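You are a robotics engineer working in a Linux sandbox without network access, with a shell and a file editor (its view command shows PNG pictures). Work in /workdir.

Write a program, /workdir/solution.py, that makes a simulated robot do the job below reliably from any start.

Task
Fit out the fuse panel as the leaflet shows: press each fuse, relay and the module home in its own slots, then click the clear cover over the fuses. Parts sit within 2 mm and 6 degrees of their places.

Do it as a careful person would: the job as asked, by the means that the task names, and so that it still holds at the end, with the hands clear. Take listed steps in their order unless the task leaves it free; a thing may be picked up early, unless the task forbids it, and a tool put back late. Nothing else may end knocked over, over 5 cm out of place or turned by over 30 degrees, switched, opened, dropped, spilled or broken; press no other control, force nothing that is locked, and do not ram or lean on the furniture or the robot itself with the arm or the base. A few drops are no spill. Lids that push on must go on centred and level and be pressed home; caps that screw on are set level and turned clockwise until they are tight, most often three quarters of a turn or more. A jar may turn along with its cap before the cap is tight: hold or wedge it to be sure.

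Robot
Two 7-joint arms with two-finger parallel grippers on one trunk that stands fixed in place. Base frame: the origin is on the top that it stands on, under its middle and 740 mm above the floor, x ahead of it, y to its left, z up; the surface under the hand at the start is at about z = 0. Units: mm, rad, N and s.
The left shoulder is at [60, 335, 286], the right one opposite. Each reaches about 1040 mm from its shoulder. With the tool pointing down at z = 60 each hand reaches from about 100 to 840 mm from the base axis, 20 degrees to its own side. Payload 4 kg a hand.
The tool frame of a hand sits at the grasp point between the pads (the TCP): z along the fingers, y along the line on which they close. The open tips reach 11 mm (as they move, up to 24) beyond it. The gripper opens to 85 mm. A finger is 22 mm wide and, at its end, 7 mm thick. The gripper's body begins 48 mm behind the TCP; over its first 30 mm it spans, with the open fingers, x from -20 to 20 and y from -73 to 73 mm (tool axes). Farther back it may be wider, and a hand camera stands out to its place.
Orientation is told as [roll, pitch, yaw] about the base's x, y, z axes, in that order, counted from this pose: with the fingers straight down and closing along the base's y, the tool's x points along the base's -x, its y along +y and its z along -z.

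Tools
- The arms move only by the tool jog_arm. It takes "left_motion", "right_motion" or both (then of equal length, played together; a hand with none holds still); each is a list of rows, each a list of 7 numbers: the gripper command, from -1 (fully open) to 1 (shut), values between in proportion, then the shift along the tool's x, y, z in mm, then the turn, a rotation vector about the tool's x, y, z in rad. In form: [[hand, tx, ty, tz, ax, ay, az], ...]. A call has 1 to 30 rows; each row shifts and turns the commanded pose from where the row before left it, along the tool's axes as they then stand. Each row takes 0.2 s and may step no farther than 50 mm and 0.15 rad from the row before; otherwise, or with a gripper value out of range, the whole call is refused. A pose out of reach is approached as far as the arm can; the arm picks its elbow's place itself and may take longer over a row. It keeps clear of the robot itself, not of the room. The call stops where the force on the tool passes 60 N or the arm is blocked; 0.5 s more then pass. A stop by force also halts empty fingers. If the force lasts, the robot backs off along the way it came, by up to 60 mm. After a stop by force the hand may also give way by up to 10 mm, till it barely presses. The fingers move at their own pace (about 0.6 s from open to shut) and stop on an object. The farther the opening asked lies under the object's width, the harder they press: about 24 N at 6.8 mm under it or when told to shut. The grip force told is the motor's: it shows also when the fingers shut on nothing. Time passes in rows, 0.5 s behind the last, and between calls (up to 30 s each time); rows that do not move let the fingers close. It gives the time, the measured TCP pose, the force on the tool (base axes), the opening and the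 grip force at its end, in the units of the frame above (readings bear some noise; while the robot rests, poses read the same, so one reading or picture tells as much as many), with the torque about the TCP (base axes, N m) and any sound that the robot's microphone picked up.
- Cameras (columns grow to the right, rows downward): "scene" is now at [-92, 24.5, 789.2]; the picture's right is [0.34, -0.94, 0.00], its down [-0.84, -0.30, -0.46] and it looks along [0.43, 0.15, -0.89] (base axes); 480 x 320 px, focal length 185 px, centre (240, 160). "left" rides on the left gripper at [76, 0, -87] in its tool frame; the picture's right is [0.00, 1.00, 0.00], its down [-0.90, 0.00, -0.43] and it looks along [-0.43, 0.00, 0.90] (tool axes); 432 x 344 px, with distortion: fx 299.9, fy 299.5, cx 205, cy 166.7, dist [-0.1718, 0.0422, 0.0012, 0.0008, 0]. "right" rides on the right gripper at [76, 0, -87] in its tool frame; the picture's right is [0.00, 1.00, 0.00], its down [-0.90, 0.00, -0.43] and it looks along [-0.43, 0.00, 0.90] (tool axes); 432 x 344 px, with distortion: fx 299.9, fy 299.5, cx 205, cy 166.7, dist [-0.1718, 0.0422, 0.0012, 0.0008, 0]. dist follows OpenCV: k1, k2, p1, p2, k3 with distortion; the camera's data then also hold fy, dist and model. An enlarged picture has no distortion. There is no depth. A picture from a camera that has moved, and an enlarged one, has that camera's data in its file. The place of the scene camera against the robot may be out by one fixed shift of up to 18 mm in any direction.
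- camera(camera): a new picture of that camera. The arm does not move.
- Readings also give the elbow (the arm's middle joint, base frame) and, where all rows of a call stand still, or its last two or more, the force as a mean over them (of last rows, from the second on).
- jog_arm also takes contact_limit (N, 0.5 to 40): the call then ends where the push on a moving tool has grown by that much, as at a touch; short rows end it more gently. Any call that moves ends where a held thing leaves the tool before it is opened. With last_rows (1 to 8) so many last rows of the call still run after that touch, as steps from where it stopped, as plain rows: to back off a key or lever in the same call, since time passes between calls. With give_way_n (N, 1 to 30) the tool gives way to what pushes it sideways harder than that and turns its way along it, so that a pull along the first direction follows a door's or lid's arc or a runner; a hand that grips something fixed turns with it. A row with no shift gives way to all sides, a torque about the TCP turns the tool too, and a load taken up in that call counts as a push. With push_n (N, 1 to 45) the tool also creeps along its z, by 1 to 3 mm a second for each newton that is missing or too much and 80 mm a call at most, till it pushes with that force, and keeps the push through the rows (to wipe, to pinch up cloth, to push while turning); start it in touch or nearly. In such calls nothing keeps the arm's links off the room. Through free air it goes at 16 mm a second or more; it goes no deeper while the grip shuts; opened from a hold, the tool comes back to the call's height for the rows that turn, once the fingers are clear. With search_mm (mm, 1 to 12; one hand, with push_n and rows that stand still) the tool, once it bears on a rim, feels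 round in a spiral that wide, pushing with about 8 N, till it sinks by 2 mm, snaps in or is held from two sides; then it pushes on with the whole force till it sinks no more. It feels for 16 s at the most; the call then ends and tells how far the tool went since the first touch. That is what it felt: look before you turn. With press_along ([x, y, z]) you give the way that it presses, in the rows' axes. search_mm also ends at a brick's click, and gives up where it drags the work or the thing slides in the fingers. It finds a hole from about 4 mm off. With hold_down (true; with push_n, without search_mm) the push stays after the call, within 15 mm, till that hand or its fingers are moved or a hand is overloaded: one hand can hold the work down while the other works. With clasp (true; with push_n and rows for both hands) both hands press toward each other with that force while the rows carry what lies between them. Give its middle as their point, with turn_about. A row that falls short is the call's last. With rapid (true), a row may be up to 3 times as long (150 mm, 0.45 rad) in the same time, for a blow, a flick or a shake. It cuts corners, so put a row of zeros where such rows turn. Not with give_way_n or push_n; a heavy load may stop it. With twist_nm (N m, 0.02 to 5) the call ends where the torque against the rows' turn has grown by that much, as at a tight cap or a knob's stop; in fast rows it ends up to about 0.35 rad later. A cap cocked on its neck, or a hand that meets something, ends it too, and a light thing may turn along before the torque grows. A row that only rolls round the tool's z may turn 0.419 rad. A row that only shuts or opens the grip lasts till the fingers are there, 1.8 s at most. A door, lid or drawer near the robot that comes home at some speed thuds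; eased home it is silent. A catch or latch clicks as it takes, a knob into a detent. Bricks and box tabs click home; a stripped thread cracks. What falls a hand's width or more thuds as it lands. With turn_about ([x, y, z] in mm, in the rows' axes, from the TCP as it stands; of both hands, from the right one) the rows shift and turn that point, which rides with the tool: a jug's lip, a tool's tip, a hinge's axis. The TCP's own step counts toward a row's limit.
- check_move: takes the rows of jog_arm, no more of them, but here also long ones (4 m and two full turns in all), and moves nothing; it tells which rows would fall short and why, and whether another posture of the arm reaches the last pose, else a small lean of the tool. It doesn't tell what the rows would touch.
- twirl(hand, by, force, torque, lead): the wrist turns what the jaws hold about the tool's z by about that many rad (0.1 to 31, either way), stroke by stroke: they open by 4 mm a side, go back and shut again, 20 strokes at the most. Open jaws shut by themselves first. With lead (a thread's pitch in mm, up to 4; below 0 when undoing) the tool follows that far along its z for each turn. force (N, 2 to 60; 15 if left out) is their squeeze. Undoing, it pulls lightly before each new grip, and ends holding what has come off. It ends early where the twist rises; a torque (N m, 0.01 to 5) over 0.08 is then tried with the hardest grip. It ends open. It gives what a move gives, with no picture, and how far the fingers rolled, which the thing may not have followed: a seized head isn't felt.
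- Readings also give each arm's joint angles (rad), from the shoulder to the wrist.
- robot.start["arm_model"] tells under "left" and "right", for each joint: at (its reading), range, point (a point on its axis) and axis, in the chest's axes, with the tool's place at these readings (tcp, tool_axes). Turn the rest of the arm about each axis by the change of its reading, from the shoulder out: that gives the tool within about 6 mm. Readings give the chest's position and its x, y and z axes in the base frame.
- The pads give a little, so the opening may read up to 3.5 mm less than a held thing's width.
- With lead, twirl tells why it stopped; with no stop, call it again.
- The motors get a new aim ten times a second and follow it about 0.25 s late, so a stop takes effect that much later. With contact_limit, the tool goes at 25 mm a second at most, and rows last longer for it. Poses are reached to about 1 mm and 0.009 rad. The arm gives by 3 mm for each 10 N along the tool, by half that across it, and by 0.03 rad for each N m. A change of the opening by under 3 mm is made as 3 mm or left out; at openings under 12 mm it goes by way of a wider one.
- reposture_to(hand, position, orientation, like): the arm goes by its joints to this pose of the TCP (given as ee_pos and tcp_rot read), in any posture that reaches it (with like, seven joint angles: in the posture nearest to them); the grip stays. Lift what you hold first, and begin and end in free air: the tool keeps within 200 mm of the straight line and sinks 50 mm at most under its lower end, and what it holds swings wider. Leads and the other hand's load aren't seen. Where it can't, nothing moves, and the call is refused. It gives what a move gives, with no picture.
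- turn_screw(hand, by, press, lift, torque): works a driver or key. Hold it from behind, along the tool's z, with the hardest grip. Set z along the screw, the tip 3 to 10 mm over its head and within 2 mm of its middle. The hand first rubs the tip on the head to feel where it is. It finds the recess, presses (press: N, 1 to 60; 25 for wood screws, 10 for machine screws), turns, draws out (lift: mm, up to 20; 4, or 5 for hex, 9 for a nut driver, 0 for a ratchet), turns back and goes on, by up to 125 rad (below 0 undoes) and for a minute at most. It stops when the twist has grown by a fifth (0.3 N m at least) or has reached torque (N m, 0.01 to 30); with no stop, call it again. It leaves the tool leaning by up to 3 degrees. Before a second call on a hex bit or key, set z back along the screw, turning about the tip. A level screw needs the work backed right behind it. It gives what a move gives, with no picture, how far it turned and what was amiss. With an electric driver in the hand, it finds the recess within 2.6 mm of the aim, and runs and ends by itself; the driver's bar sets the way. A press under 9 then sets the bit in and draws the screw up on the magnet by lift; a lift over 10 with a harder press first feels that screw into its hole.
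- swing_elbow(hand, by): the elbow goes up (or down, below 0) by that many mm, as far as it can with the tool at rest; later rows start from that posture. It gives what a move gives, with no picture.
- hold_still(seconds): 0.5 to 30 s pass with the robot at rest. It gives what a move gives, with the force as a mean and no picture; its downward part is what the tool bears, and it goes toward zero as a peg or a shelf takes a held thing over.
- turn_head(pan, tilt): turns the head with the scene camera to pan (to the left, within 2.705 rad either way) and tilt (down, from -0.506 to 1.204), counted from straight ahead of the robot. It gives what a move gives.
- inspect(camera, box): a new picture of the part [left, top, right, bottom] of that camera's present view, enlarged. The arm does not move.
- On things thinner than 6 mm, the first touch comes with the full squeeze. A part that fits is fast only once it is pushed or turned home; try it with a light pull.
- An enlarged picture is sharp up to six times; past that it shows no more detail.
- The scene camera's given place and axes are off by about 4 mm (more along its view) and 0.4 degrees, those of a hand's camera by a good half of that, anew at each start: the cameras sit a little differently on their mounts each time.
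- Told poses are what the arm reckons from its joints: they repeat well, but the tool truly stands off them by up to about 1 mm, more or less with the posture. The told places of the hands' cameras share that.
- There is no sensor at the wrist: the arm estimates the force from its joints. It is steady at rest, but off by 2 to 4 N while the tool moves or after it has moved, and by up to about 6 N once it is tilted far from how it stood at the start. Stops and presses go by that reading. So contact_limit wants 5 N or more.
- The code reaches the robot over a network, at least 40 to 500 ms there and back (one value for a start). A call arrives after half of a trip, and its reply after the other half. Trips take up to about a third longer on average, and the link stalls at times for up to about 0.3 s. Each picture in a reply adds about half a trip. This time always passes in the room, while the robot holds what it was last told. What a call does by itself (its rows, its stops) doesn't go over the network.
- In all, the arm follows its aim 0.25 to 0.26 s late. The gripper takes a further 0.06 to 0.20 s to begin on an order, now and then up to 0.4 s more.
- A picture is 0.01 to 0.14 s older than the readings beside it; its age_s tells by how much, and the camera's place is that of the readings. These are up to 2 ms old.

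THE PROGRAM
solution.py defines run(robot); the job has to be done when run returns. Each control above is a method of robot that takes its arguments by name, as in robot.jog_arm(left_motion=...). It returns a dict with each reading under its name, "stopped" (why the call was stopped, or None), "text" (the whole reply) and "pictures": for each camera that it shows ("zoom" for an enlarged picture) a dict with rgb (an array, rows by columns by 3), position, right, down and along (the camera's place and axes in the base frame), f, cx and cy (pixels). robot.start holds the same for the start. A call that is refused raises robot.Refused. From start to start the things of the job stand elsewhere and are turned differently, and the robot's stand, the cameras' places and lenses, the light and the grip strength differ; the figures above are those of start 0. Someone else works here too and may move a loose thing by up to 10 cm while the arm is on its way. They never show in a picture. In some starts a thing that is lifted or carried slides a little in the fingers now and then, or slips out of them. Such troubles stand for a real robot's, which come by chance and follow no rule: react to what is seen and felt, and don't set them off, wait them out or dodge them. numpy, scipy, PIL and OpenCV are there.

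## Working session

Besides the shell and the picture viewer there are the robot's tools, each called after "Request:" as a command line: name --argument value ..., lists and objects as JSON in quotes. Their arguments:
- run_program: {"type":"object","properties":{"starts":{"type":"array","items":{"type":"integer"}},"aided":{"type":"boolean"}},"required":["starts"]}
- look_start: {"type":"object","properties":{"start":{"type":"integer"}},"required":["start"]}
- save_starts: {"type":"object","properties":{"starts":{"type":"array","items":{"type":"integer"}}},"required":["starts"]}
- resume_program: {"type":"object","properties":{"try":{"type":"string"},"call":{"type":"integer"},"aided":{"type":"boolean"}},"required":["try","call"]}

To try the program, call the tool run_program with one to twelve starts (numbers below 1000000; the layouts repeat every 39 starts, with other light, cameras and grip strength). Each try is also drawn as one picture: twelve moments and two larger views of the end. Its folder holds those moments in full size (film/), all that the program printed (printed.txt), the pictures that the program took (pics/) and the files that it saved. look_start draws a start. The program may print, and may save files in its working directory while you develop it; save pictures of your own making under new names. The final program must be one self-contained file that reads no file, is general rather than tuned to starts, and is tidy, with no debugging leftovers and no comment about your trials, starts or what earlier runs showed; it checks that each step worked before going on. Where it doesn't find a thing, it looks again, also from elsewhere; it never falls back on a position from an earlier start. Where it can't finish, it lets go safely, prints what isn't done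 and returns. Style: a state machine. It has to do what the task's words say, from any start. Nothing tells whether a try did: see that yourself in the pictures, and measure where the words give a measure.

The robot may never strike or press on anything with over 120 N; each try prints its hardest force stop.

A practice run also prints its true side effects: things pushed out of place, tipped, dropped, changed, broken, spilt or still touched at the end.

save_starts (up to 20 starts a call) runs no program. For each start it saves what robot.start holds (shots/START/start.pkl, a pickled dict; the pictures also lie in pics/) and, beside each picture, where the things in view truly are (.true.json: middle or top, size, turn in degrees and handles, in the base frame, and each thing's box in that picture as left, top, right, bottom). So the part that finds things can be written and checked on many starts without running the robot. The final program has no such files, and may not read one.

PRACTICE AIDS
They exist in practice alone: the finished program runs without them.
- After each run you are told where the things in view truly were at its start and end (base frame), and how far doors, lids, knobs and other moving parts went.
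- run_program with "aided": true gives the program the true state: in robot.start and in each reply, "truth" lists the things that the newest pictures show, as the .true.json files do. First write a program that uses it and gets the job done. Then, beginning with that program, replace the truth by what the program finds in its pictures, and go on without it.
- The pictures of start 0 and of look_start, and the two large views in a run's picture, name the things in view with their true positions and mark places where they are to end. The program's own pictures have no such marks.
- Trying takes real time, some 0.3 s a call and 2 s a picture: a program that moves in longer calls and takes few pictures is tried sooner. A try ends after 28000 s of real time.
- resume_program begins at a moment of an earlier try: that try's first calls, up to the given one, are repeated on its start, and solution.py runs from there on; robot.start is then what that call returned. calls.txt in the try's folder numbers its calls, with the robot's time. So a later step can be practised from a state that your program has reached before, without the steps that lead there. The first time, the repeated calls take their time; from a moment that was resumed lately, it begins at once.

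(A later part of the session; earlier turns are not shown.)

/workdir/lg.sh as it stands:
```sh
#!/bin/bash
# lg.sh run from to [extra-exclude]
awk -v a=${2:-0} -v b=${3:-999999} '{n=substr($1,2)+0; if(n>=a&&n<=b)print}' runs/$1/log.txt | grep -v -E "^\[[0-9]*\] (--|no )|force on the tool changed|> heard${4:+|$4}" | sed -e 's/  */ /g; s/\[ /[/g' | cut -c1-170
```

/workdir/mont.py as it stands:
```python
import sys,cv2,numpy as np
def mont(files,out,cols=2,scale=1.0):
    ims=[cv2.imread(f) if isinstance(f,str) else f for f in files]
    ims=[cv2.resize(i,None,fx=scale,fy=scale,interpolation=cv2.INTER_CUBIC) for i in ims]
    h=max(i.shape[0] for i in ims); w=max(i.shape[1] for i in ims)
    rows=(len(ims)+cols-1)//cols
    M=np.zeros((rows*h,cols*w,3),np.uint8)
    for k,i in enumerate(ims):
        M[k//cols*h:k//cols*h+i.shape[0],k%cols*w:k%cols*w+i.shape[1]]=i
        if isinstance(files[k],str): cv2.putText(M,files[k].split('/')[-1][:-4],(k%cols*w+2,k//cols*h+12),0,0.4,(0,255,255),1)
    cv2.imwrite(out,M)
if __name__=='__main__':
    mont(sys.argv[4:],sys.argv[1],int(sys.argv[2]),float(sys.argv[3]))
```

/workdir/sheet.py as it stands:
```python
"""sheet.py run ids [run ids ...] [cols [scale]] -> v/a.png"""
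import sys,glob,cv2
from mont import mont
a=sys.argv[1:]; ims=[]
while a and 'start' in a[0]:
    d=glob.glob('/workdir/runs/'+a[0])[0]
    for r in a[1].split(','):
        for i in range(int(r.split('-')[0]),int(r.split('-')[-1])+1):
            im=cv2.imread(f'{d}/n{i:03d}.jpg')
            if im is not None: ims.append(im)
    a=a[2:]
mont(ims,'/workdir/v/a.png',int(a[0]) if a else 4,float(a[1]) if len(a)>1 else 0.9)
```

```bash
cd /workdir && ./lg.sh 046_start130 841 900 'xxxx' | cut -c1-260; sed -n '875,890p' runs/046_start130/calls.txt | cut -c1-400
```

```text
[841] grasp left plug 1.2 8.0 20.0 0.24
[844] above #182 s=0.91 k=0.89 [-0.05 -1.12 -0.15 -0.48 -0.26 -0.08]
[849] width 8.1 [-0.9 -0.3 1.2] 24.9 [-0.02 0.59 0.11] [-0.6 0.71 -0.21 1.92 -0.32 0.73 2.27]
[858] taker pads #183 s=0.77 k=0.00 [0.39 0.31 -0.67 -0. 0.01 0. ]
[858] held left grey [220. 0.18 135. ] #184 s=0.56 k=0.36 [-0.11 0.76 -0.66 -0.32 0. 0.03]
[858] own ref c=0.87 #185 s=0.80 k=0.52 [-0.02 0.07 0.13 0.34 0.03 0.01]
[864] own c=0.66/0.87 #186 s=0.76 k=0.72 [0. 0. 0. 0. 0. 0.]
[865] panel #187 s=0.73 k=0.00 [0.09 0.01 0.01 -0.05 -0. -0.31]
[867] own c=0.67/0.87 #188 s=0.76 k=0.70 [0. 0. 0. 0. 0. 0.]
[868] panel #189 s=0.88 k=0.00 [0.16 0. -0.03 -0.03 -0. -0.02]
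[870] off [0.61 0.34 21.88 -0.01 -0.15 -0.15] 10.68 [-0.87 0.39 -0.13 2.43 -0.41 0.65 2.69]
[871] push 17 [3.76 -0.73 1.93] [0.6 -6.6 30.9] []
[872] push 21 [3.72 -0.73 1.84] [0.7 -6.8 34.2] []
[873] push 25 [3.72 -0.73 1.84] [0.8 -6.9 40.7] []
[875] stands #190 s=0.80 k=0.85 [0.13 0.36 3.27 0.66 -7.28 179.72]
[880] touch 5.09 []
[881] push 25 [1.68 0.18 3.84] [-2.3 -0.6 41.5] []
[882] push 32 [1.64 0.18 3.75] [-1.8 -1. 51.2] []
[883] > stops so far: 1, the hardest at 62 N | stopped in row 1 (left hand): the force on the tool passed its limit at 62 N (the readings are from after the stop); the co
[883] SETBACK fuse cover press_home the push was stopped (stopped in row 1 (left hand): the force on the tool passed its limit at 62 N (the readings are from after the st
[884] > stops so far: 1, the hardest at 62 N
[885] > stops so far: 1, the hardest at 62 N
[885] ===== fuse cover
[887] > stops so far: 1, the hardest at 62 N
[892] > stops so far: 1, the hardest at 62 N
[895] > stops so far: 1, the hardest at 62 N
875 1169.2 s inspect
876 1170.8 s jog_arm
877 1172.6 s jog_arm
878 1173.4 s jog_arm
879 1174.3 s jog_arm
880 1175.8 s jog_arm
881 1177.8 s jog_arm
882 1178.5 s jog_arm
883 1179.7 s jog_arm
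884 1180.6 s jog_arm
885 1182.2 s jog_arm
886 1182.3 s check_move
887 1186.1 s jog_arm
888 1186.2 s inspect
889 1186.4 s inspect
890 1186.7 s inspect
```

```bash
cd /workdir && cat src/50_hand.py
```

```text
# --------------------------------------------------------------------------------------------------------- one hand

WRIST_LENGTH, ARM_LENGTH = 309.5, 722.0
JOINT_STIFFNESS = np.array([1.2e6] * 4 + [3e5] * 3)


class Setback(Exception):
    """A step did not work; the state machine decides how to go on."""


class Hand:
    """One arm with its gripper and camera."""

    def __init__(self, robot, readings, name):
        self.robot, self.readings, self.name = robot, readings, name
        self.side = 1 if name == "left" else -1
        self.shoulder = np.array([60.0, 335.0 * self.side, 286.0])
        self.lens = robot.start["pictures"][name]
        self.mount = CAMERA_MOUNT
        self.asked_opening = 85.0
        self.sighted = None
        self.heard = []
        self.rest = pointing_down(self.shoulder + (250, 230 * self.side, 60), 0.7 * self.side)

    @property
    def pose(self):
        """The tool's pose. A picture's camera data tell it more exactly than the readings do."""
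        if self.sighted is not None:
            return self.sighted
        axes = Rotation.from_euler("xyz", self.readings[self.name + "_tcp_rot"]).as_matrix()
        return pose(self.readings[self.name + "_ee_pos"], axes * (-1, 1, -1))

    @property
    def joints(self):
        return np.array(self.readings[self.name + "_joint angles"])

    @property
    def opening(self):
        return self.readings[self.name + "_grip_width"]

    @property
    def shape(self):
        return hand_shape(round(self.opening, 1))

    @property
    def looks(self):
        return pad_shape(round(self.opening, 1))

    @property
    def is_holding(self):
        return self.asked_opening == 0 and self.opening > 2.5

    @property
    def snapped(self):
        return self.heard[-1:] in (["snap"], ["click"])

    @property
    def give(self):
        """How far, and which way, the tool yields to each newton that pushes it up."""
        model, bent, joints = self.robot.start["arm_model"][self.name], np.eye(4), []
        for angle, at, point, axis in zip(self.joints, model["at"], np.array(model["point"]), model["axis"]):
            joints.append((apply(bent, point), bent[:3, :3] @ axis))
            bent = bent @ pose(point) @ turn(axis, angle - at) @ pose(-point)
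        levers = np.array([np.cross(axis, apply(bent, model["tcp"]) - point) for point, axis in joints])
        return levers.T @ (levers[:, 2] / JOINT_STIFFNESS) + 0.16 * (Z + self.pose[2, 2] * self.pose[:3, 2])

    def motion(self, rows):
        grip = 1 - 2 * self.asked_opening / 85
        return {self.name + "_motion": [[grip] + [float(value) for value in row] for row in rows]}

    def jog(self, rows, **options):
        """Plays the rows and tells why they were stopped, if they were."""
        for first in range(0, len(rows), 30):
            reply = self.robot.jog_arm(**self.motion(rows[first:first + 30]), **options)
            self.readings.update(reply)
            self.sighted = None
            self.heard += re.findall(r"snap|click|pop", "".join(re.findall(r"heard:.*", reply["text"])))
            if reply["stopped"]:
                return reply["stopped"]
        return None

    def grip(self, opening):
        self.asked_opening = float(np.clip(opening, 0, 85))
        self.jog([np.zeros(6)])

    def move(self, *goals, pace=45.0, **options):
        """Goes through the poses on straight lines, `pace` mm a row at most."""
        return self.jog(rows_through(subdivided([self.pose, *goals], pace)), **options)

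    def set_down(self):
        """Lowers what the hand holds till it touches, and lets go."""
        self.move(shift(z=-self.pose[2, 3]) @ self.pose, pace=2.5, contact_limit=6)
        self.grip(self.opening + 12)
        self.move(self.pose @ shift(z=-45), pace=10)

    def press(self, home, stall, forces):
        """Pushes the tool down to `home` against a resistance that begins `stall` mm above it, with one force after
        the other till something snaps, and eases off. The arm's give is made up for, so that the push is straight."""
        give, aim = self.give, self.pose
        path = [shift(z=stall) @ home, pose(Z * stall - give * 12) @ home]
        for force in forces:
            path.append(pose(-give * force) @ home)
            stopped = self.jog(rows_through(subdivided([aim, *path], 3.0)))
            if stopped:
                raise Setback(f"the push was stopped ({stopped})")
            aim, path = path[-1], []
            log("push", force, vec(inverse(home) @ self.pose)[:3] * (1, 1, -1), self.force, self.heard)
            if self.snapped:
                break
        self.jog(rows_through([aim, self.pose]))

    def bearings(self, tool):
        """A pose told as the wrist's distance and heading from the shoulder, the TCP's height, the turn of the
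        wrist and the lean of the tool. Paths that are straight in these keep the joints within their ranges."""
        wrist = apply(tool, -WRIST_LENGTH * Z) - self.shoulder
        lean = unit(np.cross(-Z, tool[:3, 2])) * np.arccos(np.clip(-tool[2, 2], -1, 1))
        roll = wrap(heading_of((turn(lean, -1) @ tool)[:3, 0]) - heading_of(wrist))
        return np.r_[length(wrist[:2]), heading_of(wrist), tool[2, 3], roll, lean]

    def pose_at(self, bearings):
        distance, heading, height, roll = bearings[:4]
        tool = turn(bearings[4:], 1) @ pointing_down((0, 0, 0), heading + roll)
        place = self.shoulder + distance * toward(heading) + WRIST_LENGTH * tool[:3, 2]
        return pose((place[0], place[1], height)) @ tool

    def route(self, goal, height):
        """The poses of a way that rises to the height, swings round the shoulder and comes down to the goal."""
        start, end = self.bearings(self.pose), self.bearings(goal)
        wound = -self.side * self.joints[6]
        start[3] = wound + wrap(start[3] - wound)
        if abs(end[3] - start[3]) > PI and abs(end[3]) > 3.0:
            end[3] = start[3] + wrap(end[3] - start[3])
        for bearings in (start, end):
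            bearings[2] = max(bearings[2], height)
            rise = apply(self.pose_at(bearings), -WRIST_LENGTH * Z)[2] - self.shoulder[2]
            bearings[0] = min(bearings[0], np.sqrt(ARM_LENGTH ** 2 - rise ** 2))
        count = 1 + int(length((end - start) * (0.01, 4, 0, 1.5, 2, 2, 2)))
        return [self.pose_at(start + (end - start) * k / count) for k in range(count + 1)] + [goal]

    def travel(self, route):
        goal = route[-1]
        stopped = self.move(*route)
        if not stopped and not self.is_at(goal):
            stopped = self.move(goal)
        if stopped or not self.is_at(goal):
            raise Setback(f"the {self.name} hand did not get where it was sent ({stopped})")

    def untwist(self):
        """Brings the arm back to its usual posture, elbow up and wrist bent down, while the tool stays where it is."""
        if self.joints[5] < 0 or np.abs(wrap(self.joints[[2, 4]])).max() > 1.2:
            log("untwist", self.name, self.joints)
            start = self.robot.start[self.name + "_joint angles"]
            like = [float(angle) for angle in (self.joints[0], start[1], 0, start[3], 0, start[5], 0)]
            self.readings.update(self.robot.reposture_to(
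                hand=self.name, position=list(self.readings[self.name + "_ee_pos"]),
                orientation=list(self.readings[self.name + "_tcp_rot"]), like=like))
            self.sighted = None
            log("untwisted", self.joints)

    def is_at(self, goal):
        distance, angle = apart(self.pose, goal)
        return distance < 4 and angle < 0.04

    def spans(self, tool, margin=0.0):
        """Whether the arm's length suits a pose."""
        return 250 + margin < length(apply(tool, -WRIST_LENGTH * Z) - self.shoulder) < ARM_LENGTH - margin

    def strain(self, tool):
        """How near a pose takes the arm to being stretched out or folded up (0 to 1)."""
        return abs(length(apply(tool, -WRIST_LENGTH * Z) - self.shoulder) - 470) / 250

    def reaches(self, route):
        """Whether the arm can go through these poses."""
        try:
            rows = rows_through([self.pose, *route])
            return "fall short" not in self.robot.check_move(**self.motion(rows))["text"]
        except self.robot.Refused:
            return False

    def picture(self, point, radius):
        """An enlarged picture of a ball round a point that is given in the tool's frame."""
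        local = apply(inverse(self.mount), point)
        slope = local[:2] / max(local[2], 1)
        spread = min(slope @ slope, 2.0)
        bend = self.lens.get("dist", (0, 0))
        middle = (self.lens["cx"], self.lens["cy"]) + self.lens["f"] * slope * (
            1 + bend[0] * spread + bend[1] * spread ** 2)
        picture = enlarged(self.robot, self.name, middle, self.lens["f"] * radius / max(local[2], 1))
        self.sighted = told_camera(picture) @ inverse(CAMERA_MOUNT)
        return picture

    def locate(self):
        """Learns the tool's exact pose from the data that come with a picture."""
        self.picture((0, 0, 0), 20)

    def look(self, point, radius, blockers=()):
        """A view of a ball round a point, in the base frame."""
        picture = self.picture(apply(inverse(self.pose), point), radius)
        return View(picture, self.pose @ self.mount, [(self.looks, self.pose), *blockers])

    def look_in_hand(self, point, radius):
        """The same in the tool's frame."""
        return View(self.picture(point, radius), self.mount, [(self.looks, np.eye(4))])

    def calibrate(self):
        """Finds how the camera really sits on the gripper from pictures of the finger pads."""
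        count = 0
        for opening in (60, 45, 85):
            self.grip(opening)
            view = View(self.picture((6, 0, 4), opening / 2 + 10), self.mount)
            guesses = [pose(self.mount[:3, 2] * depth) for depth in (-6, -3, 0, 3, 6)]
            fit = search(self.looks, [view], guesses, 2 if count else 8,
                         (4, 4, 4, 0.001, 0.001, 0.003), slide=self.mount[:3, 2])[0]
            if fit.score > 0.55:
                count += 1
                self.mount = turn(rotvec(fit.pose), -1 / count) @ pose(-fit.pose[:3, 3] / count) @ self.mount
        return count > 1


def told_camera(picture):
    return frame(picture["position"], picture["right"], picture["along"])


def enlarged(robot, camera, middle, half_height):
    size = np.array(robot.start["pictures"][camera]["rgb"].shape[1::-1])
    half = size / size[1] * np.clip(half_height, size[1] / 12, size[1] / 2)
    middle = np.clip(middle, half, size - half)
    box = [int(round(edge)) for edge in np.r_[middle - half, middle + half]]
    return robot.inspect(camera=camera, box=box)["pictures"]["zoom"]


def subdivided(poses, pace):
    """The poses with enough others between them that each step makes a row."""
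    steps = [poses[0]]
    for end in poses[1:]:
        start = steps[-1]
        twist, way = rotvec(start[:3, :3].T @ end[:3, :3]), end[:3, 3] - start[:3, 3]
        count = int(np.ceil(max(length(way) / pace, length(twist) / 0.145) - 1e-4))
        steps += [pose(way * k / count) @ start @ turn(twist, k / count) for k in range(1, count + 1)]
    return steps if len(steps) > 1 else steps * 2


def rows_through(poses):
    steps = [inverse(start) @ end for start, end in zip(poses, poses[1:])]
    return [np.r_[step[:3, 3], rotvec(step)] for step in steps]
```

```bash
cd /workdir && cat src/80_job.py
```

```text
# ------------------------------------------------------------------------------------------------ the state machine

MOST_ROUNDS, MOST_VAIN_SEARCHES = 24, 2
HIGH = 320
QUICK, THOROUGH, LENIENT = range(3)
TILES = sorted(itertools.product((-185, 0, 175), (-300, -100, 100, 300)), key=lambda tile: abs(tile[1] - 40))
OUTER_TILES = list(itertools.product((100, -130), (-500, 520)))


class Job:
    """Each state is a method that returns the next state. A state that finds its step gone wrong raises Setback."""

    def __init__(self, robot):
        self.robot, self.readings = robot, dict(robot.start)
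        self.left, self.right = self.hands = [Hand(robot, self.readings, name) for name in ("left", "right")]
        self.bench = Bench()
        self.rounds, self.vain_searches = collections.Counter(), collections.Counter()
        self.setbacks_in_a_row = 0
        self.failed_grasps, self.poor_views, self.false_finds = [], [], []
        self.step = self.thing = self.grasp = self.last_seen = None
        self.holder = self.held = self.own_fit = None
        self.plug_tries = 0

    def run(self):
        state = self.prepare
        while state:
            log("--", state.__name__)
            try:
                state = state()
            except (Setback, self.robot.Refused) as setback:
                print(f"{self.step.name if self.step else 'setting up'}: {setback}")
                log("SETBACK", self.step and self.step.name, state.__name__, setback)
                self.setbacks_in_a_row += 1
                state = self.recover if self.setbacks_in_a_row < 8 else self.finish

    @property
    def kind(self):
        return self.step.kind

    @property
    def seat(self):
        return self.bench.seat(self.step)

    def other(self, hand):
        return self.right if hand is self.left else self.left

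    # ------------------------------------------------------------------------------------------------ getting about

    def way(self, hand, goal, *onward):
        """A clear route to a goal, if the arm can go it and on through the further poses."""
        bench, shape = self.bench, whole_hand_shape(round(hand.asked_opening, -1))
        laden = hand is self.holder and hand.is_holding

        def room(tool):
            return clearance(shape, tool, bench.tall_obstacles)

        def passes_over(tool):
            low = bench.low_obstacles(tool[:3, 3]) + [(BENCH_TOP, shift(z=20))]
            return min(clearance(shape, tool, low), clearance(self.kind.shape, tool @ self.held, low)) > 14

        if all(hand.spans(tool) for tool in (goal, *onward)):
            needed = min(20, room(hand.pose), room(goal)) - 2
            for height in (75, 95, 115) * laden + (145, 215) * (bench.sheet is not None) + (HIGH,):
                route = hand.route(goal, height)
                tools = subdivided(route[:-1], 30)
                if all(room(tool) > needed and (height > 120 or passes_over(tool)) for tool in tools):
                    if hand.reaches([*route, *onward]):
                        return route
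                    log("unreached", height, vec(goal))
        return None

    def send(self, hand, goal):
        route = self.way(hand, goal)
        if not route:
            self.park(hand)
            route = self.way(hand, goal)
        if not route:
            raise Setback(f"the {hand.name} hand has no way to where it is needed")
        hand.travel(route)

    def park(self, hand):
        if not hand.is_at(hand.rest):
            hand.travel(self.way(hand, hand.rest) or hand.route(hand.rest, HIGH))
            hand.untwist()

    def look_over(self, place, radius, turned=0.0):
        """Takes the handiest hand above a place and looks at it; None if no hand gets there."""
        options, obstacles = [], self.bench.tall_obstacles
        ground = place + rectangle(140, 140, 3)
        for hand, standoff, roll in itertools.product(self.hands, (50, -10, 120), np.arange(-3, 5) * PI / 4):
            heading = heading_of(place - hand.shoulder) + roll
            tool = pointing_down(place + standoff * toward(heading) + 200 * Z, heading)
            hidden = FEET.hides(ground, apply(tool, hand.mount[:3, 3])).sum()
            cost = (0.3 * abs(roll - turned) + 0.02 * abs(standoff - 50) + 0.5 * hidden
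                    + apart(hand.pose, tool)[0] / 400)
            if hand.spans(tool, 10):
                options.append((cost, hand, tool))
        for _, hand, tool in sorted(options, key=lambda option: option[0]):
            if clearance(whole_hand_shape(85), tool, obstacles) > 25:
                self.park(self.other(hand))
                hand.asked_opening = 85
                route = self.way(hand, tool)
                if route:
                    hand.travel(route)
                    return hand, hand.look(place, radius, obstacles)
        return None, None

    # ------------------------------------------------------------------------------------------------------ finding

    def prepare(self):
        for hand in self.hands:
            for heading in (0, 1.2, -1.2):
                hand.travel(hand.route(hand.rest @ turn(Z, heading), HIGH))
                if hand.calibrate():
                    break
            else:
                raise Setback(f"the {hand.name} camera does not make out its fingers")
            self.park(hand)
            log(hand.name, vec(inverse(CAMERA_MOUNT) @ hand.mount))
        return self.find_panel

    def scene_view(self, place=None, radius=None):
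        picture = self.robot.camera(camera="scene")["pictures"]["scene"]
        view = View(picture, told_camera(picture))
        if place is not None:
            picture = enlarged(self.robot, "scene", view.project(place), radius / view.pixel_size(place))
        return View(picture, told_camera(picture))

    def find_panel(self):
        """Finds the panel and its leaflet with the head's camera, and measures the panel with a hand's."""
        bench, spread = self.bench, (30, 30, 3, 0.005, 0.005, 0.1)
        for pan in (None, 0.0, 0.6, -0.6):
            if pan is not None:
                self.robot.turn_head(pan=pan, tilt=1.1)
            for place in panel_places(self.scene_view())[:3]:
                view = self.scene_view(place, 170)
                panel = search(PANEL, [view], [pose(place) @ turn(Z, angle) for angle in (0, 0.1, -0.1)], 45, spread)[0]
                note("scene panel", panel, view, PANEL)
                if panel.score < 0.35:
                    continue
                view = self.scene_view(apply(panel.pose, (340, 0, 130)), 380)
                guesses = [panel.pose @ shift(245, y) @ turn(Z, angle)
                           for y in (-90, 0, 90) for angle in (0, 0.1, -0.1)]
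                sheet = search(SHEET, [view], guesses, 70, spread)[0]
                note("sheet", sheet, view, SHEET)
                bench.panel, bench.sheet = panel.pose, sheet.pose
                _, view = self.look_over(panel.pose[:3, 3] * (1, 1, 0), 135)
                guess = pose(panel.pose[:3, 3] * (1, 1, 0)) @ turn(Z, heading_of(panel.pose[:3, 0]))
                close = search(PANEL, [view] if view else [], [guess], 30, (20, 20, 1, 0.003, 0.003, 0.05))[0]
                note("panel", close, view, PANEL)
                if close.score > 0.5 and sheet.score > 0.35:
                    bench.panel, bench.sheet = close.pose, pose((close.pose - panel.pose)[:3, 3]) @ sheet.pose
                    return self.survey
                for hand in self.hands:
                    self.park(hand)
                bench.panel = bench.sheet = None
        raise Setback("the panel and its leaflet are not to be seen")

    def missing(self, kind):
        """The colours of the parts of a kind that are still to be found."""
        wanted = collections.Counter(step.colour for step in LEAFLET if step.kind is kind)
        return wanted - collections.Counter(thing.colour for thing in self.bench.things if thing.kind is kind)

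    def sweep(self, tile, care=QUICK, turned=0.0):
        """Looks over one tile of the bench and adds the parts that it shows to the known ones: those that are missing,
        and any bigger one that has come to lie next to the present step's part."""
        bench, thorough = self.bench, care > QUICK
        hand, view = self.look_over(tile, 150, turned)
        if not hand:
            return
        share, sides = 0.4 if thorough else 1, 6 if care == LENIENT else 2
        sightings = [(spots(view, tile, 140, size, share * contrast, sides), size, kinds)
                     for size, contrast, kinds in SPOT_SIZES]
        for places, size, kinds in [(red_patches(view, tile, 140, share * 0.16), 60, (MODULE,)), *sightings]:
            looks = 0
            for place in places:
                colour = colour_at(view, place + CELLS * size / 3)
                next_to = self.last_seen is not None and length((place - self.last_seen)[:2]) < 70
                likely = [kind for kind in kinds if next_to and kind is not FUSE or colour in self.missing(kind)
                          or self.missing(kind) and (thorough or kind in (FUSE, MODULE))]
                outside = SURROUNDINGS.clearance(apply(inverse(bench.panel), [place]))[0] < -2
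                if likely and looks < 12 and not outside and not bench.explains(place, colour, view.eye, thorough):
                    looks += 1
                    self.identify(hand, place, likely, care)

    def identify(self, hand, place, kinds, care):
        """Takes a close look at a spot, and notes the part that it turns out to be."""
        bench = self.bench
        doubted = [thing for thing in bench.loose if thing.covers(place, apply(hand.pose, hand.mount[:3, 3]))]
        view = hand.look(place, max(kind.radius for kind in kinds) * 1.3 + 8, bench.obstacles(place, *doubted))
        best = None
        for odd in (False, True)[:1 + (care > QUICK or FUSE in kinds)]:
            for kind in kinds:
                fit = recognise(kind, view, bench.footing(kind, view, place), odd)
                if not best or fit.merit > best[1].merit + 0.05 * odd:
                    best = kind, fit
            if best[1].score > 0.72:
                break
        kind, fit = best
        thing = Thing(kind, colour_of(view, kind, fit.pose), bench.settled(kind, fit.pose, view.eye))
        if self.believes(thing, fit, view, care):
            bench.loose = [known for known in bench.loose
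                           if known.kind is not kind or length(known.place - thing.place) > kind.radius / 2] + [thing]

    def believes(self, thing, fit, view, care):
        """Whether a fit shows a part that is new. Its contacts, or its contrast to all round it, make that sure;
        the shaded walls of the holders' pockets and of the panel's sockets look much like fuses."""
        bench, kind = self.bench, thing.kind
        plain = standing_out(view, kind, fit.pose)
        vividness = np.percentile(colours_at(view, apply(fit.pose, kind.centre + CELLS * kind.size))[1], 90)
        if kind is FUSE:
            keyed = fit.score > 0.66 and fit.key_score > 0.75 or bench.in_socket(thing) and vividness > 0.17
        else:
            keyed = fit.key_score > 0.5 and (plain > 0.02 or kind is not COVER)
        sure = keyed or fit.merit + min(plain, 0.5) > 1.25
        like_fixture = kind is FUSE and (thing.colour in ("red", "orange") or bench.in_socket(thing))
        likely = plain > 0.1 and (not like_fixture or care == LENIENT and vividness > 0.28)
        known = bench.explains(thing.place, thing.colour, view.eye, sure)
        in_glare = thing.colour == "white" or thing.colour not in colours_of(kind) and fit.score > 0.75
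        if in_glare and care > QUICK and kind is self.kind and fit.key_score > 0.5:
            thing.colour, likely = self.step.colour, True
        misses = sum(false.kind is kind and length(false.place - thing.place) < 6 for false in self.false_finds)
        in_fixture = kind is COVER and clearance(kind.shape, thing.pose, [(FIXTURE, bench.panel)]) < -5
        least = 0.55 if kind is FUSE or thing.colour in self.missing(kind) else 0.7 if keyed else 0.8
        good = (fit.score > least and (sure and (misses < 2 or care == LENIENT) or likely and not misses)
                and thing.colour in colours_of(kind) and not known and not in_fixture)
        note(f"{'FOUND' if good else 'no'} {NAMES[kind]} {thing.colour} {np.round(LAST, 2)} p={plain:.2f} {thing.place.round()}", fit, view, kind.shape)
        return good

    def survey(self):
        for tile in TILES:
            if any(self.missing(step.kind) for step in LEAFLET):
                self.sweep(apply(self.bench.panel, (*tile, 0)))
        return self.choose

    def look_round(self):
        self.sweep(self.last_seen * (1, 1, 0))
        return self.choose

    def wanted(self):
        """The known loose parts that suit the present step."""
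        return [thing for thing in self.bench.loose if (thing.kind, thing.colour) == (self.kind, self.step.colour)]

    def seek(self):
        """Looks for the present step's part, from where it was last seen outward, and then more closely."""
        tiles = [apply(self.bench.panel, (*tile, 0)) for tile in TILES + OUTER_TILES]
        if self.last_seen is not None:
            tiles = sorted([self.last_seen * (1, 1, 0), *tiles], key=lambda tile: length(tile - self.last_seen))
        near = [(tile, care, 0) for care in (QUICK, THOROUGH) for tile in tiles[:2] if self.last_seen is not None]
        passes = ((QUICK, 0), (THOROUGH, PI / 2), (LENIENT, -PI / 2))
        for tile, care, turned in near + [(tile, care, turned) for care, turned in passes for tile in tiles]:
            self.sweep(tile, care, turned + self.vain_searches[self.step] * PI / 4)
            if self.wanted():
                return self.approach
        self.vain_searches[self.step] += 1
        raise Setback("the part is nowhere to be seen")

    def choose(self):
        """Takes up the first open step of the leaflet; the cover goes on only over a full set of fuses."""
        open_steps = [step for step in LEAFLET if step not in self.bench.fitted]
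        fuses_in = all(step.kind is not FUSE for step in open_steps)
        steps = [step for step in open_steps if (fuses_in or step.kind is not COVER)
                 and self.rounds[step] < MOST_ROUNDS and self.vain_searches[step] < MOST_VAIN_SEARCHES]
        if not steps:
            return self.finish
        if steps[0] is not self.step:
            self.step, self.last_seen, self.failed_grasps, self.poor_views = steps[0], None, [], []
        log("=====", self.step.name)
        self.rounds[self.step] += 1
        self.thing = self.holder = None
        self.plug_tries = self.setbacks_in_a_row = 0
        return self.approach if self.wanted() else self.seek
```

```bash
cd /workdir && python sheet.py 046_start130 183-190 4 1.0; ls runs/046_start130 | head -20; ls runs/046_start130/film
```

```text
calls.txt
film
film.png
log.txt
n000.jpg
n001.jpg
n002.jpg
n003.jpg
n004.jpg
n005.jpg
n006.jpg
n007.jpg
n008.jpg
n009.jpg
n010.jpg
n011.jpg
n012.jpg
n013.jpg
n014.jpg
n015.jpg
00_0s.png
01_59s.png
02_149s.png
03_233s.png
04_455s.png
05_700s.png
06_963s.png
07_1316s.png
08_1794s.png
09_2094s.png
10_2447s.png
11_2717s.png
```

View /workdir/v/a.png

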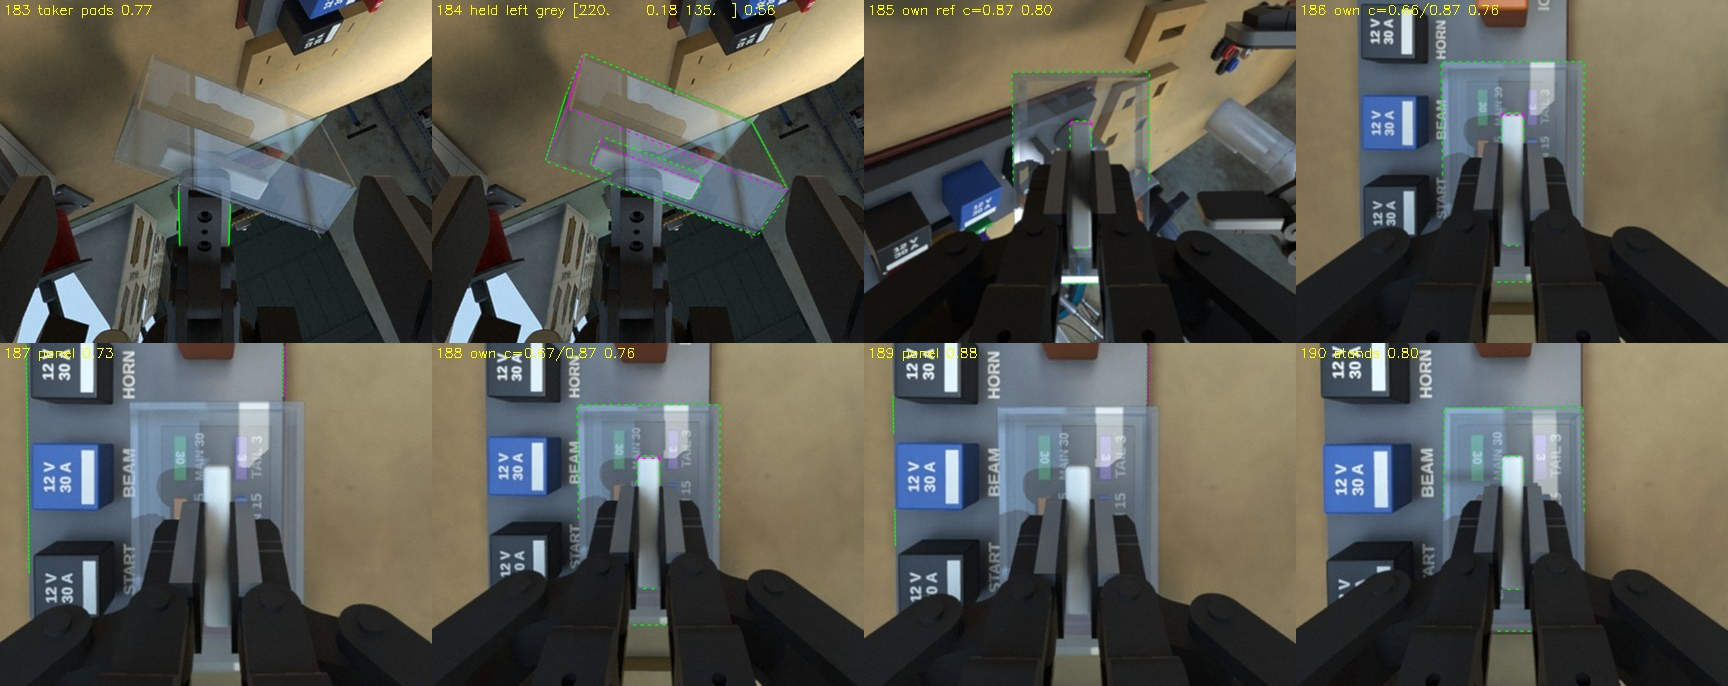

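```bash
cd /workdir && cat src/40_models.py; tail -5 runs/046_start130/printed.txt | cut -c1-600; grep -n "cover" runs/046_start130/log.txt | sed -n '1,400p' | grep -i "found\| no " | head -20 | cut -c1-220
```

```text
# ------------------------------------------------------------------------------------------- the things of the job
# A part's frame lies in the middle of its seating face, z up, x and y along the panel's axes when it is plugged in.

RELAY_BLADES = ((0, 8.4, X), (0, -8.4, X), (-8.4, 0, X), (8, 0, Y))
FLASHER_BLADES = ((-2, 7.5, X), (-2, -7.5, X), (7, 0, Y))
FUSE_BLADES = ((0, 4.65, Y), (0, -4.65, Y))
MODULE_PLUGS = ((10, 20), (-14, 11))
PANEL_TOP, BLOCK_TOP, BLOCK_PLACE = 22.0, 29.0, (-29, 45)
HOLE_DEPTH, WIDE_SOCKET = 12.0, (-25, -46, PANEL_TOP)


class Kind:
    """What is known of one sort of part: its model, its body's size, how far its contacts reach, the turns about its
    axis in which it may lie, how much of its body the picking and the plugging hand cover, and how far from home its
    seat begins to resist."""

    def __init__(self, shape, size, reach, rolls, pick_cover, plug_cover, stall):
        self.shape, self.size, self.reach, self.rolls = shape, np.array(size, float), reach, rolls
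        self.pick_cover, self.plug_cover, self.stall = pick_cover, plug_cover, stall
        self.height = self.size[2]
        self.centre = np.array([0, 0, self.height / 2])
        self.flips = [turn(Z, angle) for angle in ((0, PI) if len(rolls) == 1 else (0,))]
        self.radius = length(shape.corners - self.centre).max()


def with_blades(shape, blades, *measures):
    for x, y, across in blades:
        shape.blade(x, y, across, *measures)
    return shape


def fuse_shape():
    shape = Shape(0.9).box(4.4, 18.3, 0, 10.2, radius=0.4).box(5.4, 19.1, 10.2, 12.3, radius=0.4)
    return with_blades(shape, FUSE_BLADES, 5.2, 6.5, 0.65, 1.1)


def relay_shape():
    return with_blades(Shape(1.6).box(28, 28, 0, 26, radius=0.8), RELAY_BLADES, 6.3, 11, 0.8, 1.15)


def flasher_shape():
    shape = Shape(1.6, rolling=0.2).cone(15.3, 15.3, 0, 3).cone(15, 15, 3, 32).cone(15, 13, 32, 34)
    return with_blades(shape, FLASHER_BLADES, 6.3, 11, 0.8, 1.15)


def module_shape():
    shape = Shape(2.5).box(24, 58, 0, 44, radius=1.5)
    for y, width in MODULE_PLUGS:
        shape.box(10, width, -11, 0, y=y, radius=0.5, key=True)
    return shape


def cover_shape():
    return Shape(3.0, clear=True).box(55.6, 87.6, 0, 23).box(8, 48, 23, 35, radius=1.0, key=True)


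FUSE = Kind(fuse_shape(), (4.4, 18.3, 12.3), 6.5, [0], 5.0, 5.5, 4.7)
RELAY = Kind(relay_shape(), (28, 28, 26), 11, np.arange(4) * PI / 2, 10.5, 13, 5.5)
FLASHER = Kind(flasher_shape(), (30, 30, 34), 11, np.arange(12) * PI / 6, 14, 17, 5.5)
MODULE = Kind(module_shape(), (24, 58, 44), 11, [0, PI], 20, 20, 5.5)
COVER = Kind(cover_shape(), (55.6, 87.6, 35), 0, [0], 0, 10, 4.0)
RIB_SIZE = np.array([8.0, 48.0, 12.0])

Step = collections.namedtuple("Step", "name kind colour seat")

# The leaflet's steps in their order, with the seats in the panel's frame.
LEAFLET = (
    Step("red fuse (LAMP 10)", FUSE, "red", (-14, 72, BLOCK_TOP)),
    Step("orange fuse (DIAL 5)", FUSE, "orange", (-14, 45, BLOCK_TOP)),
    Step("green fuse (MAIN 30)", FUSE, "green", (-14, 18, BLOCK_TOP)),
    Step("yellow fuse (FAN 20)", FUSE, "yellow", (-40, 72, BLOCK_TOP)),
    Step("blue fuse (IGN 15)", FUSE, "blue", (-40, 45, BLOCK_TOP)),
    Step("purple fuse (TAIL 3)", FUSE, "purple", (-40, 18, BLOCK_TOP)),
    Step("black relay (START)", RELAY, "grey", (33, 72, PANEL_TOP)),
    Step("blue relay (BEAM)", RELAY, "blue", (33, 26, PANEL_TOP)),
    Step("black relay (HORN)", RELAY, "grey", (33, -20, PANEL_TOP)),
    Step("ignition module", MODULE, "orange", (-25, -56, PANEL_TOP)),
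    Step("flasher relay", FLASHER, "grey", (33, -70, PANEL_TOP)),
    Step("fuse cover", COVER, "grey", (*BLOCK_PLACE, PANEL_TOP)),
)


def colours_of(kind):
    return {step.colour for step in LEAFLET if step.kind is kind}


def panel_shape():
    """The panel with the mouths of its slots; its frame lies on the bench under its middle, x toward the relays."""
    shape = Shape(2.0).box(120, 192, 4, PANEL_TOP).box(50, 82, PANEL_TOP, BLOCK_TOP, *BLOCK_PLACE)
    shape.samples[shape.samples[:, 2] < PANEL_TOP - 0.1, 14] = 0
    shape.box(127, 226, 0, 4, radius=1.0, weight=0.1)
    for _, kind, _, (x, y, z) in LEAFLET:
        blades = {FUSE: FUSE_BLADES, RELAY: RELAY_BLADES, FLASHER: FLASHER_BLADES}.get(kind, ())
        wide, narrow = (8.0, 3.6) if kind is FUSE else (8.85, 3.3)
        for blade_x, blade_y, across in blades:
            size = (wide, narrow) if across is X else (narrow, wide)
            shape.mark(*size, z, x + blade_x, y + blade_y, key=True)
        for plug_y, width in MODULE_PLUGS if kind is MODULE else ():
            shape.mark(13.1, width + 2.3, z, x, y + plug_y, key=True)
    return shape


def fixture_shape():
    """The panel, its bolts and the three wooden holders beside it."""
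    shape = Shape(3.0).box(120, 192, 4, PANEL_TOP).box(50, 82, PANEL_TOP, BLOCK_TOP, *BLOCK_PLACE).box(127, 226, 0, 4)
    for x, y in itertools.product((-51, 51), (-104.5, 104.5)):
        shape.box(10, 10, 4, 9, x, y)
    return shape.box(108, 108, 0, 14, -10, -200).box(52, 88, 0, 14, 103, -190).box(116, 96, 0, 14, -6, 195)


def surroundings_shape():
    """The room to keep out of, in the panel's frame: the wire spool, the gearbox station and the window."""
    shape = Shape(12.0).cone(75, 75, 0, 125, 335, 420).box(32, 84, 0, 116, 168, -490).box(50, 110, 0, 25, 168, -490)
    for radius, x, y in ((24, 38, -390), (20, 83, -455), (27, -7, -460)):
        shape.cone(radius, radius, 0, 20, x, y)
    shape.spacing = 2000.0
    return shape.box(300, 520, 0, 25, 90, -775).box(220, 460, 0, 270, 350, -680).box(100, 2400, 0, 900, 480)


def feet_shape():
    """The feet of the head's post and of the two arms."""
    return Shape(10.0).cone(51, 51, -200, 400).cone(46, 46, -200, 400, 60, 330).cone(46, 46, -200, 400, 60, -330)


def leaflet_shape():
    """The leaning sheet; its frame lies in the middle of its foot, x toward its back."""
    return Shape(8.0).solid(rectangle(200, 420, 0, x=100), rectangle(4, 420, 265, x=137))


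PANEL, FIXTURE, SURROUNDINGS = panel_shape(), fixture_shape(), surroundings_shape()
BENCH_TOP, FEET, SHEET = Shape(2000.0).box(3000, 3000, -50, 0), feet_shape(), leaflet_shape()


# ------------------------------------------------------------------------------------------------------ the gripper

PAD_HALF, PAD_ROUND = 11.0, 5.2
CAMERA_MOUNT = frame((76, 0, -87), Y, (-0.4302, 0, 0.9027))


def tip_depth(opening):
    """How far the fingertips reach beyond the TCP."""
    return np.sqrt(58.1 ** 2 - (opening / 2 - 5.2) ** 2) - 33.5


def fingertip(opening, lean, onto=16):
    """The tool's pose in a frame that lies under its lowest point, z down, when it leans about its closing line. The
    frame moves from the pads' middle toward their lower corner by `onto` mm for each rad of lean."""
    foot = np.clip(-onto * lean, -PAD_HALF, PAD_HALF)
    overhang = (PAD_HALF - abs(foot)) * abs(np.sin(lean))
    return shift(z=-overhang) @ turn(Y, lean) @ shift(-foot, 0, -tip_depth(opening))


def add_hand(shape, opening):
    """Adds the pads' backings, the knuckles, the gripper's body, the camera and the wrist."""
    tip = tip_depth(opening)
    shape.spacing = 4.0
    for side in (-1, 1):
        shape.box(15, 7.5, tip - 37.5, tip - 6, y=side * (opening / 2 + 10.4), weight=0)
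        shape.box(39, 28, tip - 62, tip - 35, y=side * (opening / 2 + 17), weight=0)
    shape.spacing = 12.0
    shape.box(40, 132, -85, -48, weight=0).box(76, 76, -150, -78, weight=0).box(88, 88, -330, -150, weight=0)
    return shape


@functools.lru_cache(maxsize=64)
def pad_shape(opening):
    """The hand as a camera sees it: only the pads have edges to be fitted."""
    tip, shape = tip_depth(opening), Shape(1.2)
    arc = [(PAD_HALF + PAD_ROUND * (np.cos(a) - 1), tip + PAD_ROUND * (np.sin(a) - 1))
           for a in np.linspace(0, PI / 2, 7)]
    outline = [(PAD_HALF, tip - 37.45)] + arc + [(-x, z) for x, z in arc[::-1]] + [(-PAD_HALF, tip - 37.45)]
    for side, layer in itertools.product((-1, 1), ((0.1, 1.6), (1.6, 6.7))):
        shape.solid(*([(x, side * (opening / 2 + depth), z) for x, z in outline] for depth in layer), smooth=True)
    heel = shape.samples[:, 2] < tip - 37.4
    shape.samples[heel, 13] = 0
    shape.samples[heel & (shape.samples[:, 0] < PAD_HALF - 0.1), 14] = 0
    return add_hand(shape, opening)


@functools.lru_cache(maxsize=64)
def hand_shape(opening, trim=0.0):
    """The room that the hand takes up, with its fingertips shorter by `trim`."""
    tip, shape = tip_depth(opening), Shape(2.0)
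    for side in (-1, 1):
        shape.box(2 * PAD_HALF, 6.7, tip - 37.45, tip - trim, y=side * (opening / 2 + 3.35))
    return add_hand(shape, opening)


@functools.lru_cache(maxsize=64)
def whole_hand_shape(opening, trim=0.0):
    return copy.deepcopy(hand_shape(opening, trim)).box(66, 50, -128, -72, x=68)
Not done: fuse cover
10:[28] no cover grey [350.77   0.28  93.  ] p=-0.04 [246. 432.  19.] #4 s=0.52 k=0.63 [247.61 431.46  -0.9    2.34   0.16 -89.17]
11:[29] no cover grey [ 66.     0.16 127.  ] p=-0.03 [ 62. 386.  18.] #5 s=0.09 k=0.14 [ 61.53 385.93   0.91  -0.03   0.89  88.01]
12:[30] no cover grey [12.    0.28 72.  ] p=-0.06 [221. 375.  24.] #6 s=0.32 k=0.48 [224.35 370.98   0.09   1.17  -0.99  -5.4 ]
14:[35] no cover grey [ 43.26   0.3  144.  ] p=-0.01 [198. 483.  17.] #8 s=0.10 k=0.10 [ 201.19  484.84   -0.35   14.28   -0.38 -121.21]
18:[42] FOUND cover grey [50.    0.13 93.  ] p=0.16 [441. 393.  18.] #12 s=0.71 k=0.54 [441.13 392.52  -0.01   0.22   0.22 179.21]
554:[889] no cover grey [210.     0.14 153.  ] p=-0.02 [ 90. 321.  22.] #191 s=0.09 k=0.02 [ 86.2  317.14  -0.37  -4.45  -7.83 -66.28]
555:[890] no cover None [ 44.4    0.28 180.5 ] p=0.00 [ 99. 501.  18.] #192 s=0.01 k=0.00 [ 98.61 501.38  -0.07   0.06   0.06  78.8 ]
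560:[899] no cover grey [201.43   0.09 158.  ] p=0.01 [ 85. 309.  45.] #195 s=0.52 k=0.89 [ 85.32 326.18  43.79  90.55  -3.53  -1.28]
561:[900] no cover grey [ 45.31   0.28 172.  ] p=0.00 [105. 506.  18.] #196 s=0.00 k=0.00 [ 103.1   505.9    -0.66   -0.34   -1.15 -135.08]
562:[901] no cover grey [344.35   0.14  83.  ] p=-0.05 [294. 421.  24.] #197 s=0.60 k=0.43 [293.89 420.54   5.08  -1.55  -0.95  89.99]
563:[902] no cover grey [210.     0.18 110.  ] p=-0.06 [243. 383.  39.] #198 s=0.65 k=0.61 [243.95 383.14  23.09   0.07   0.05   0.15]
564:[903] no cover grey [ 46.     0.26 115.  ] p=0.02 [302. 451.  48.] #199 s=0.64 k=0.45 [301.75 468.36  50.82  73.96  77.27 -66.54]
565:[904] no cover grey [208.42   0.18 105.  ] p=-0.03 [243. 402.  46.] #200 s=0.51 k=0.45 [244.8  401.85  24.21 -19.39  -1.91 178.23]
566:[905] no cover grey [ 39.     0.28 143.  ] p=-0.06 [335. 283.  20.] #201 s=0.27 k=0.48 [333.36 281.26   0.21   9.17  -0.01 179.62]
567:[906] no cover grey [ 46.45   0.26 120.  ] p=-0.03 [302. 451.  47.] #202 s=0.54 k=0.43 [301.52 468.6   49.7   73.62  77.63 -66.9 ]
571:[912] no cover grey [ 0.    0.17 78.  ] p=-0.10 [298. 428.  28.] #205 s=0.52 k=0.81 [ 298.9   421.95   38.51 -119.78  124.57   26.98]
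572:[913] no cover grey [206.25   0.15 106.  ] p=-0.04 [243. 382.  39.] #206 s=0.54 k=0.55 [244.18 383.12  23.44   0.03   0.1    0.2 ]
573:[914] no cover grey [208.     0.16  91.  ] p=-0.02 [256. 412.  40.] #207 s=0.38 k=0.26 [255.19 410.55  20.09  -0.56  -3.03   0.61]
574:[915] no cover grey [253.33   0.13  69.  ] p=-0.01 [309. 413.  33.] #208 s=0.59 k=0.27 [301.54 412.24  44.41  -2.63 161.74  -5.07]
575:[916] no cover grey [ 45.65   0.28 164.  ] p=-0.00 [122. 518.  18.] #209 s=0.01 k=0.00 [122.39 518.39   0.32  -0.31  -0.1   71.17]
```

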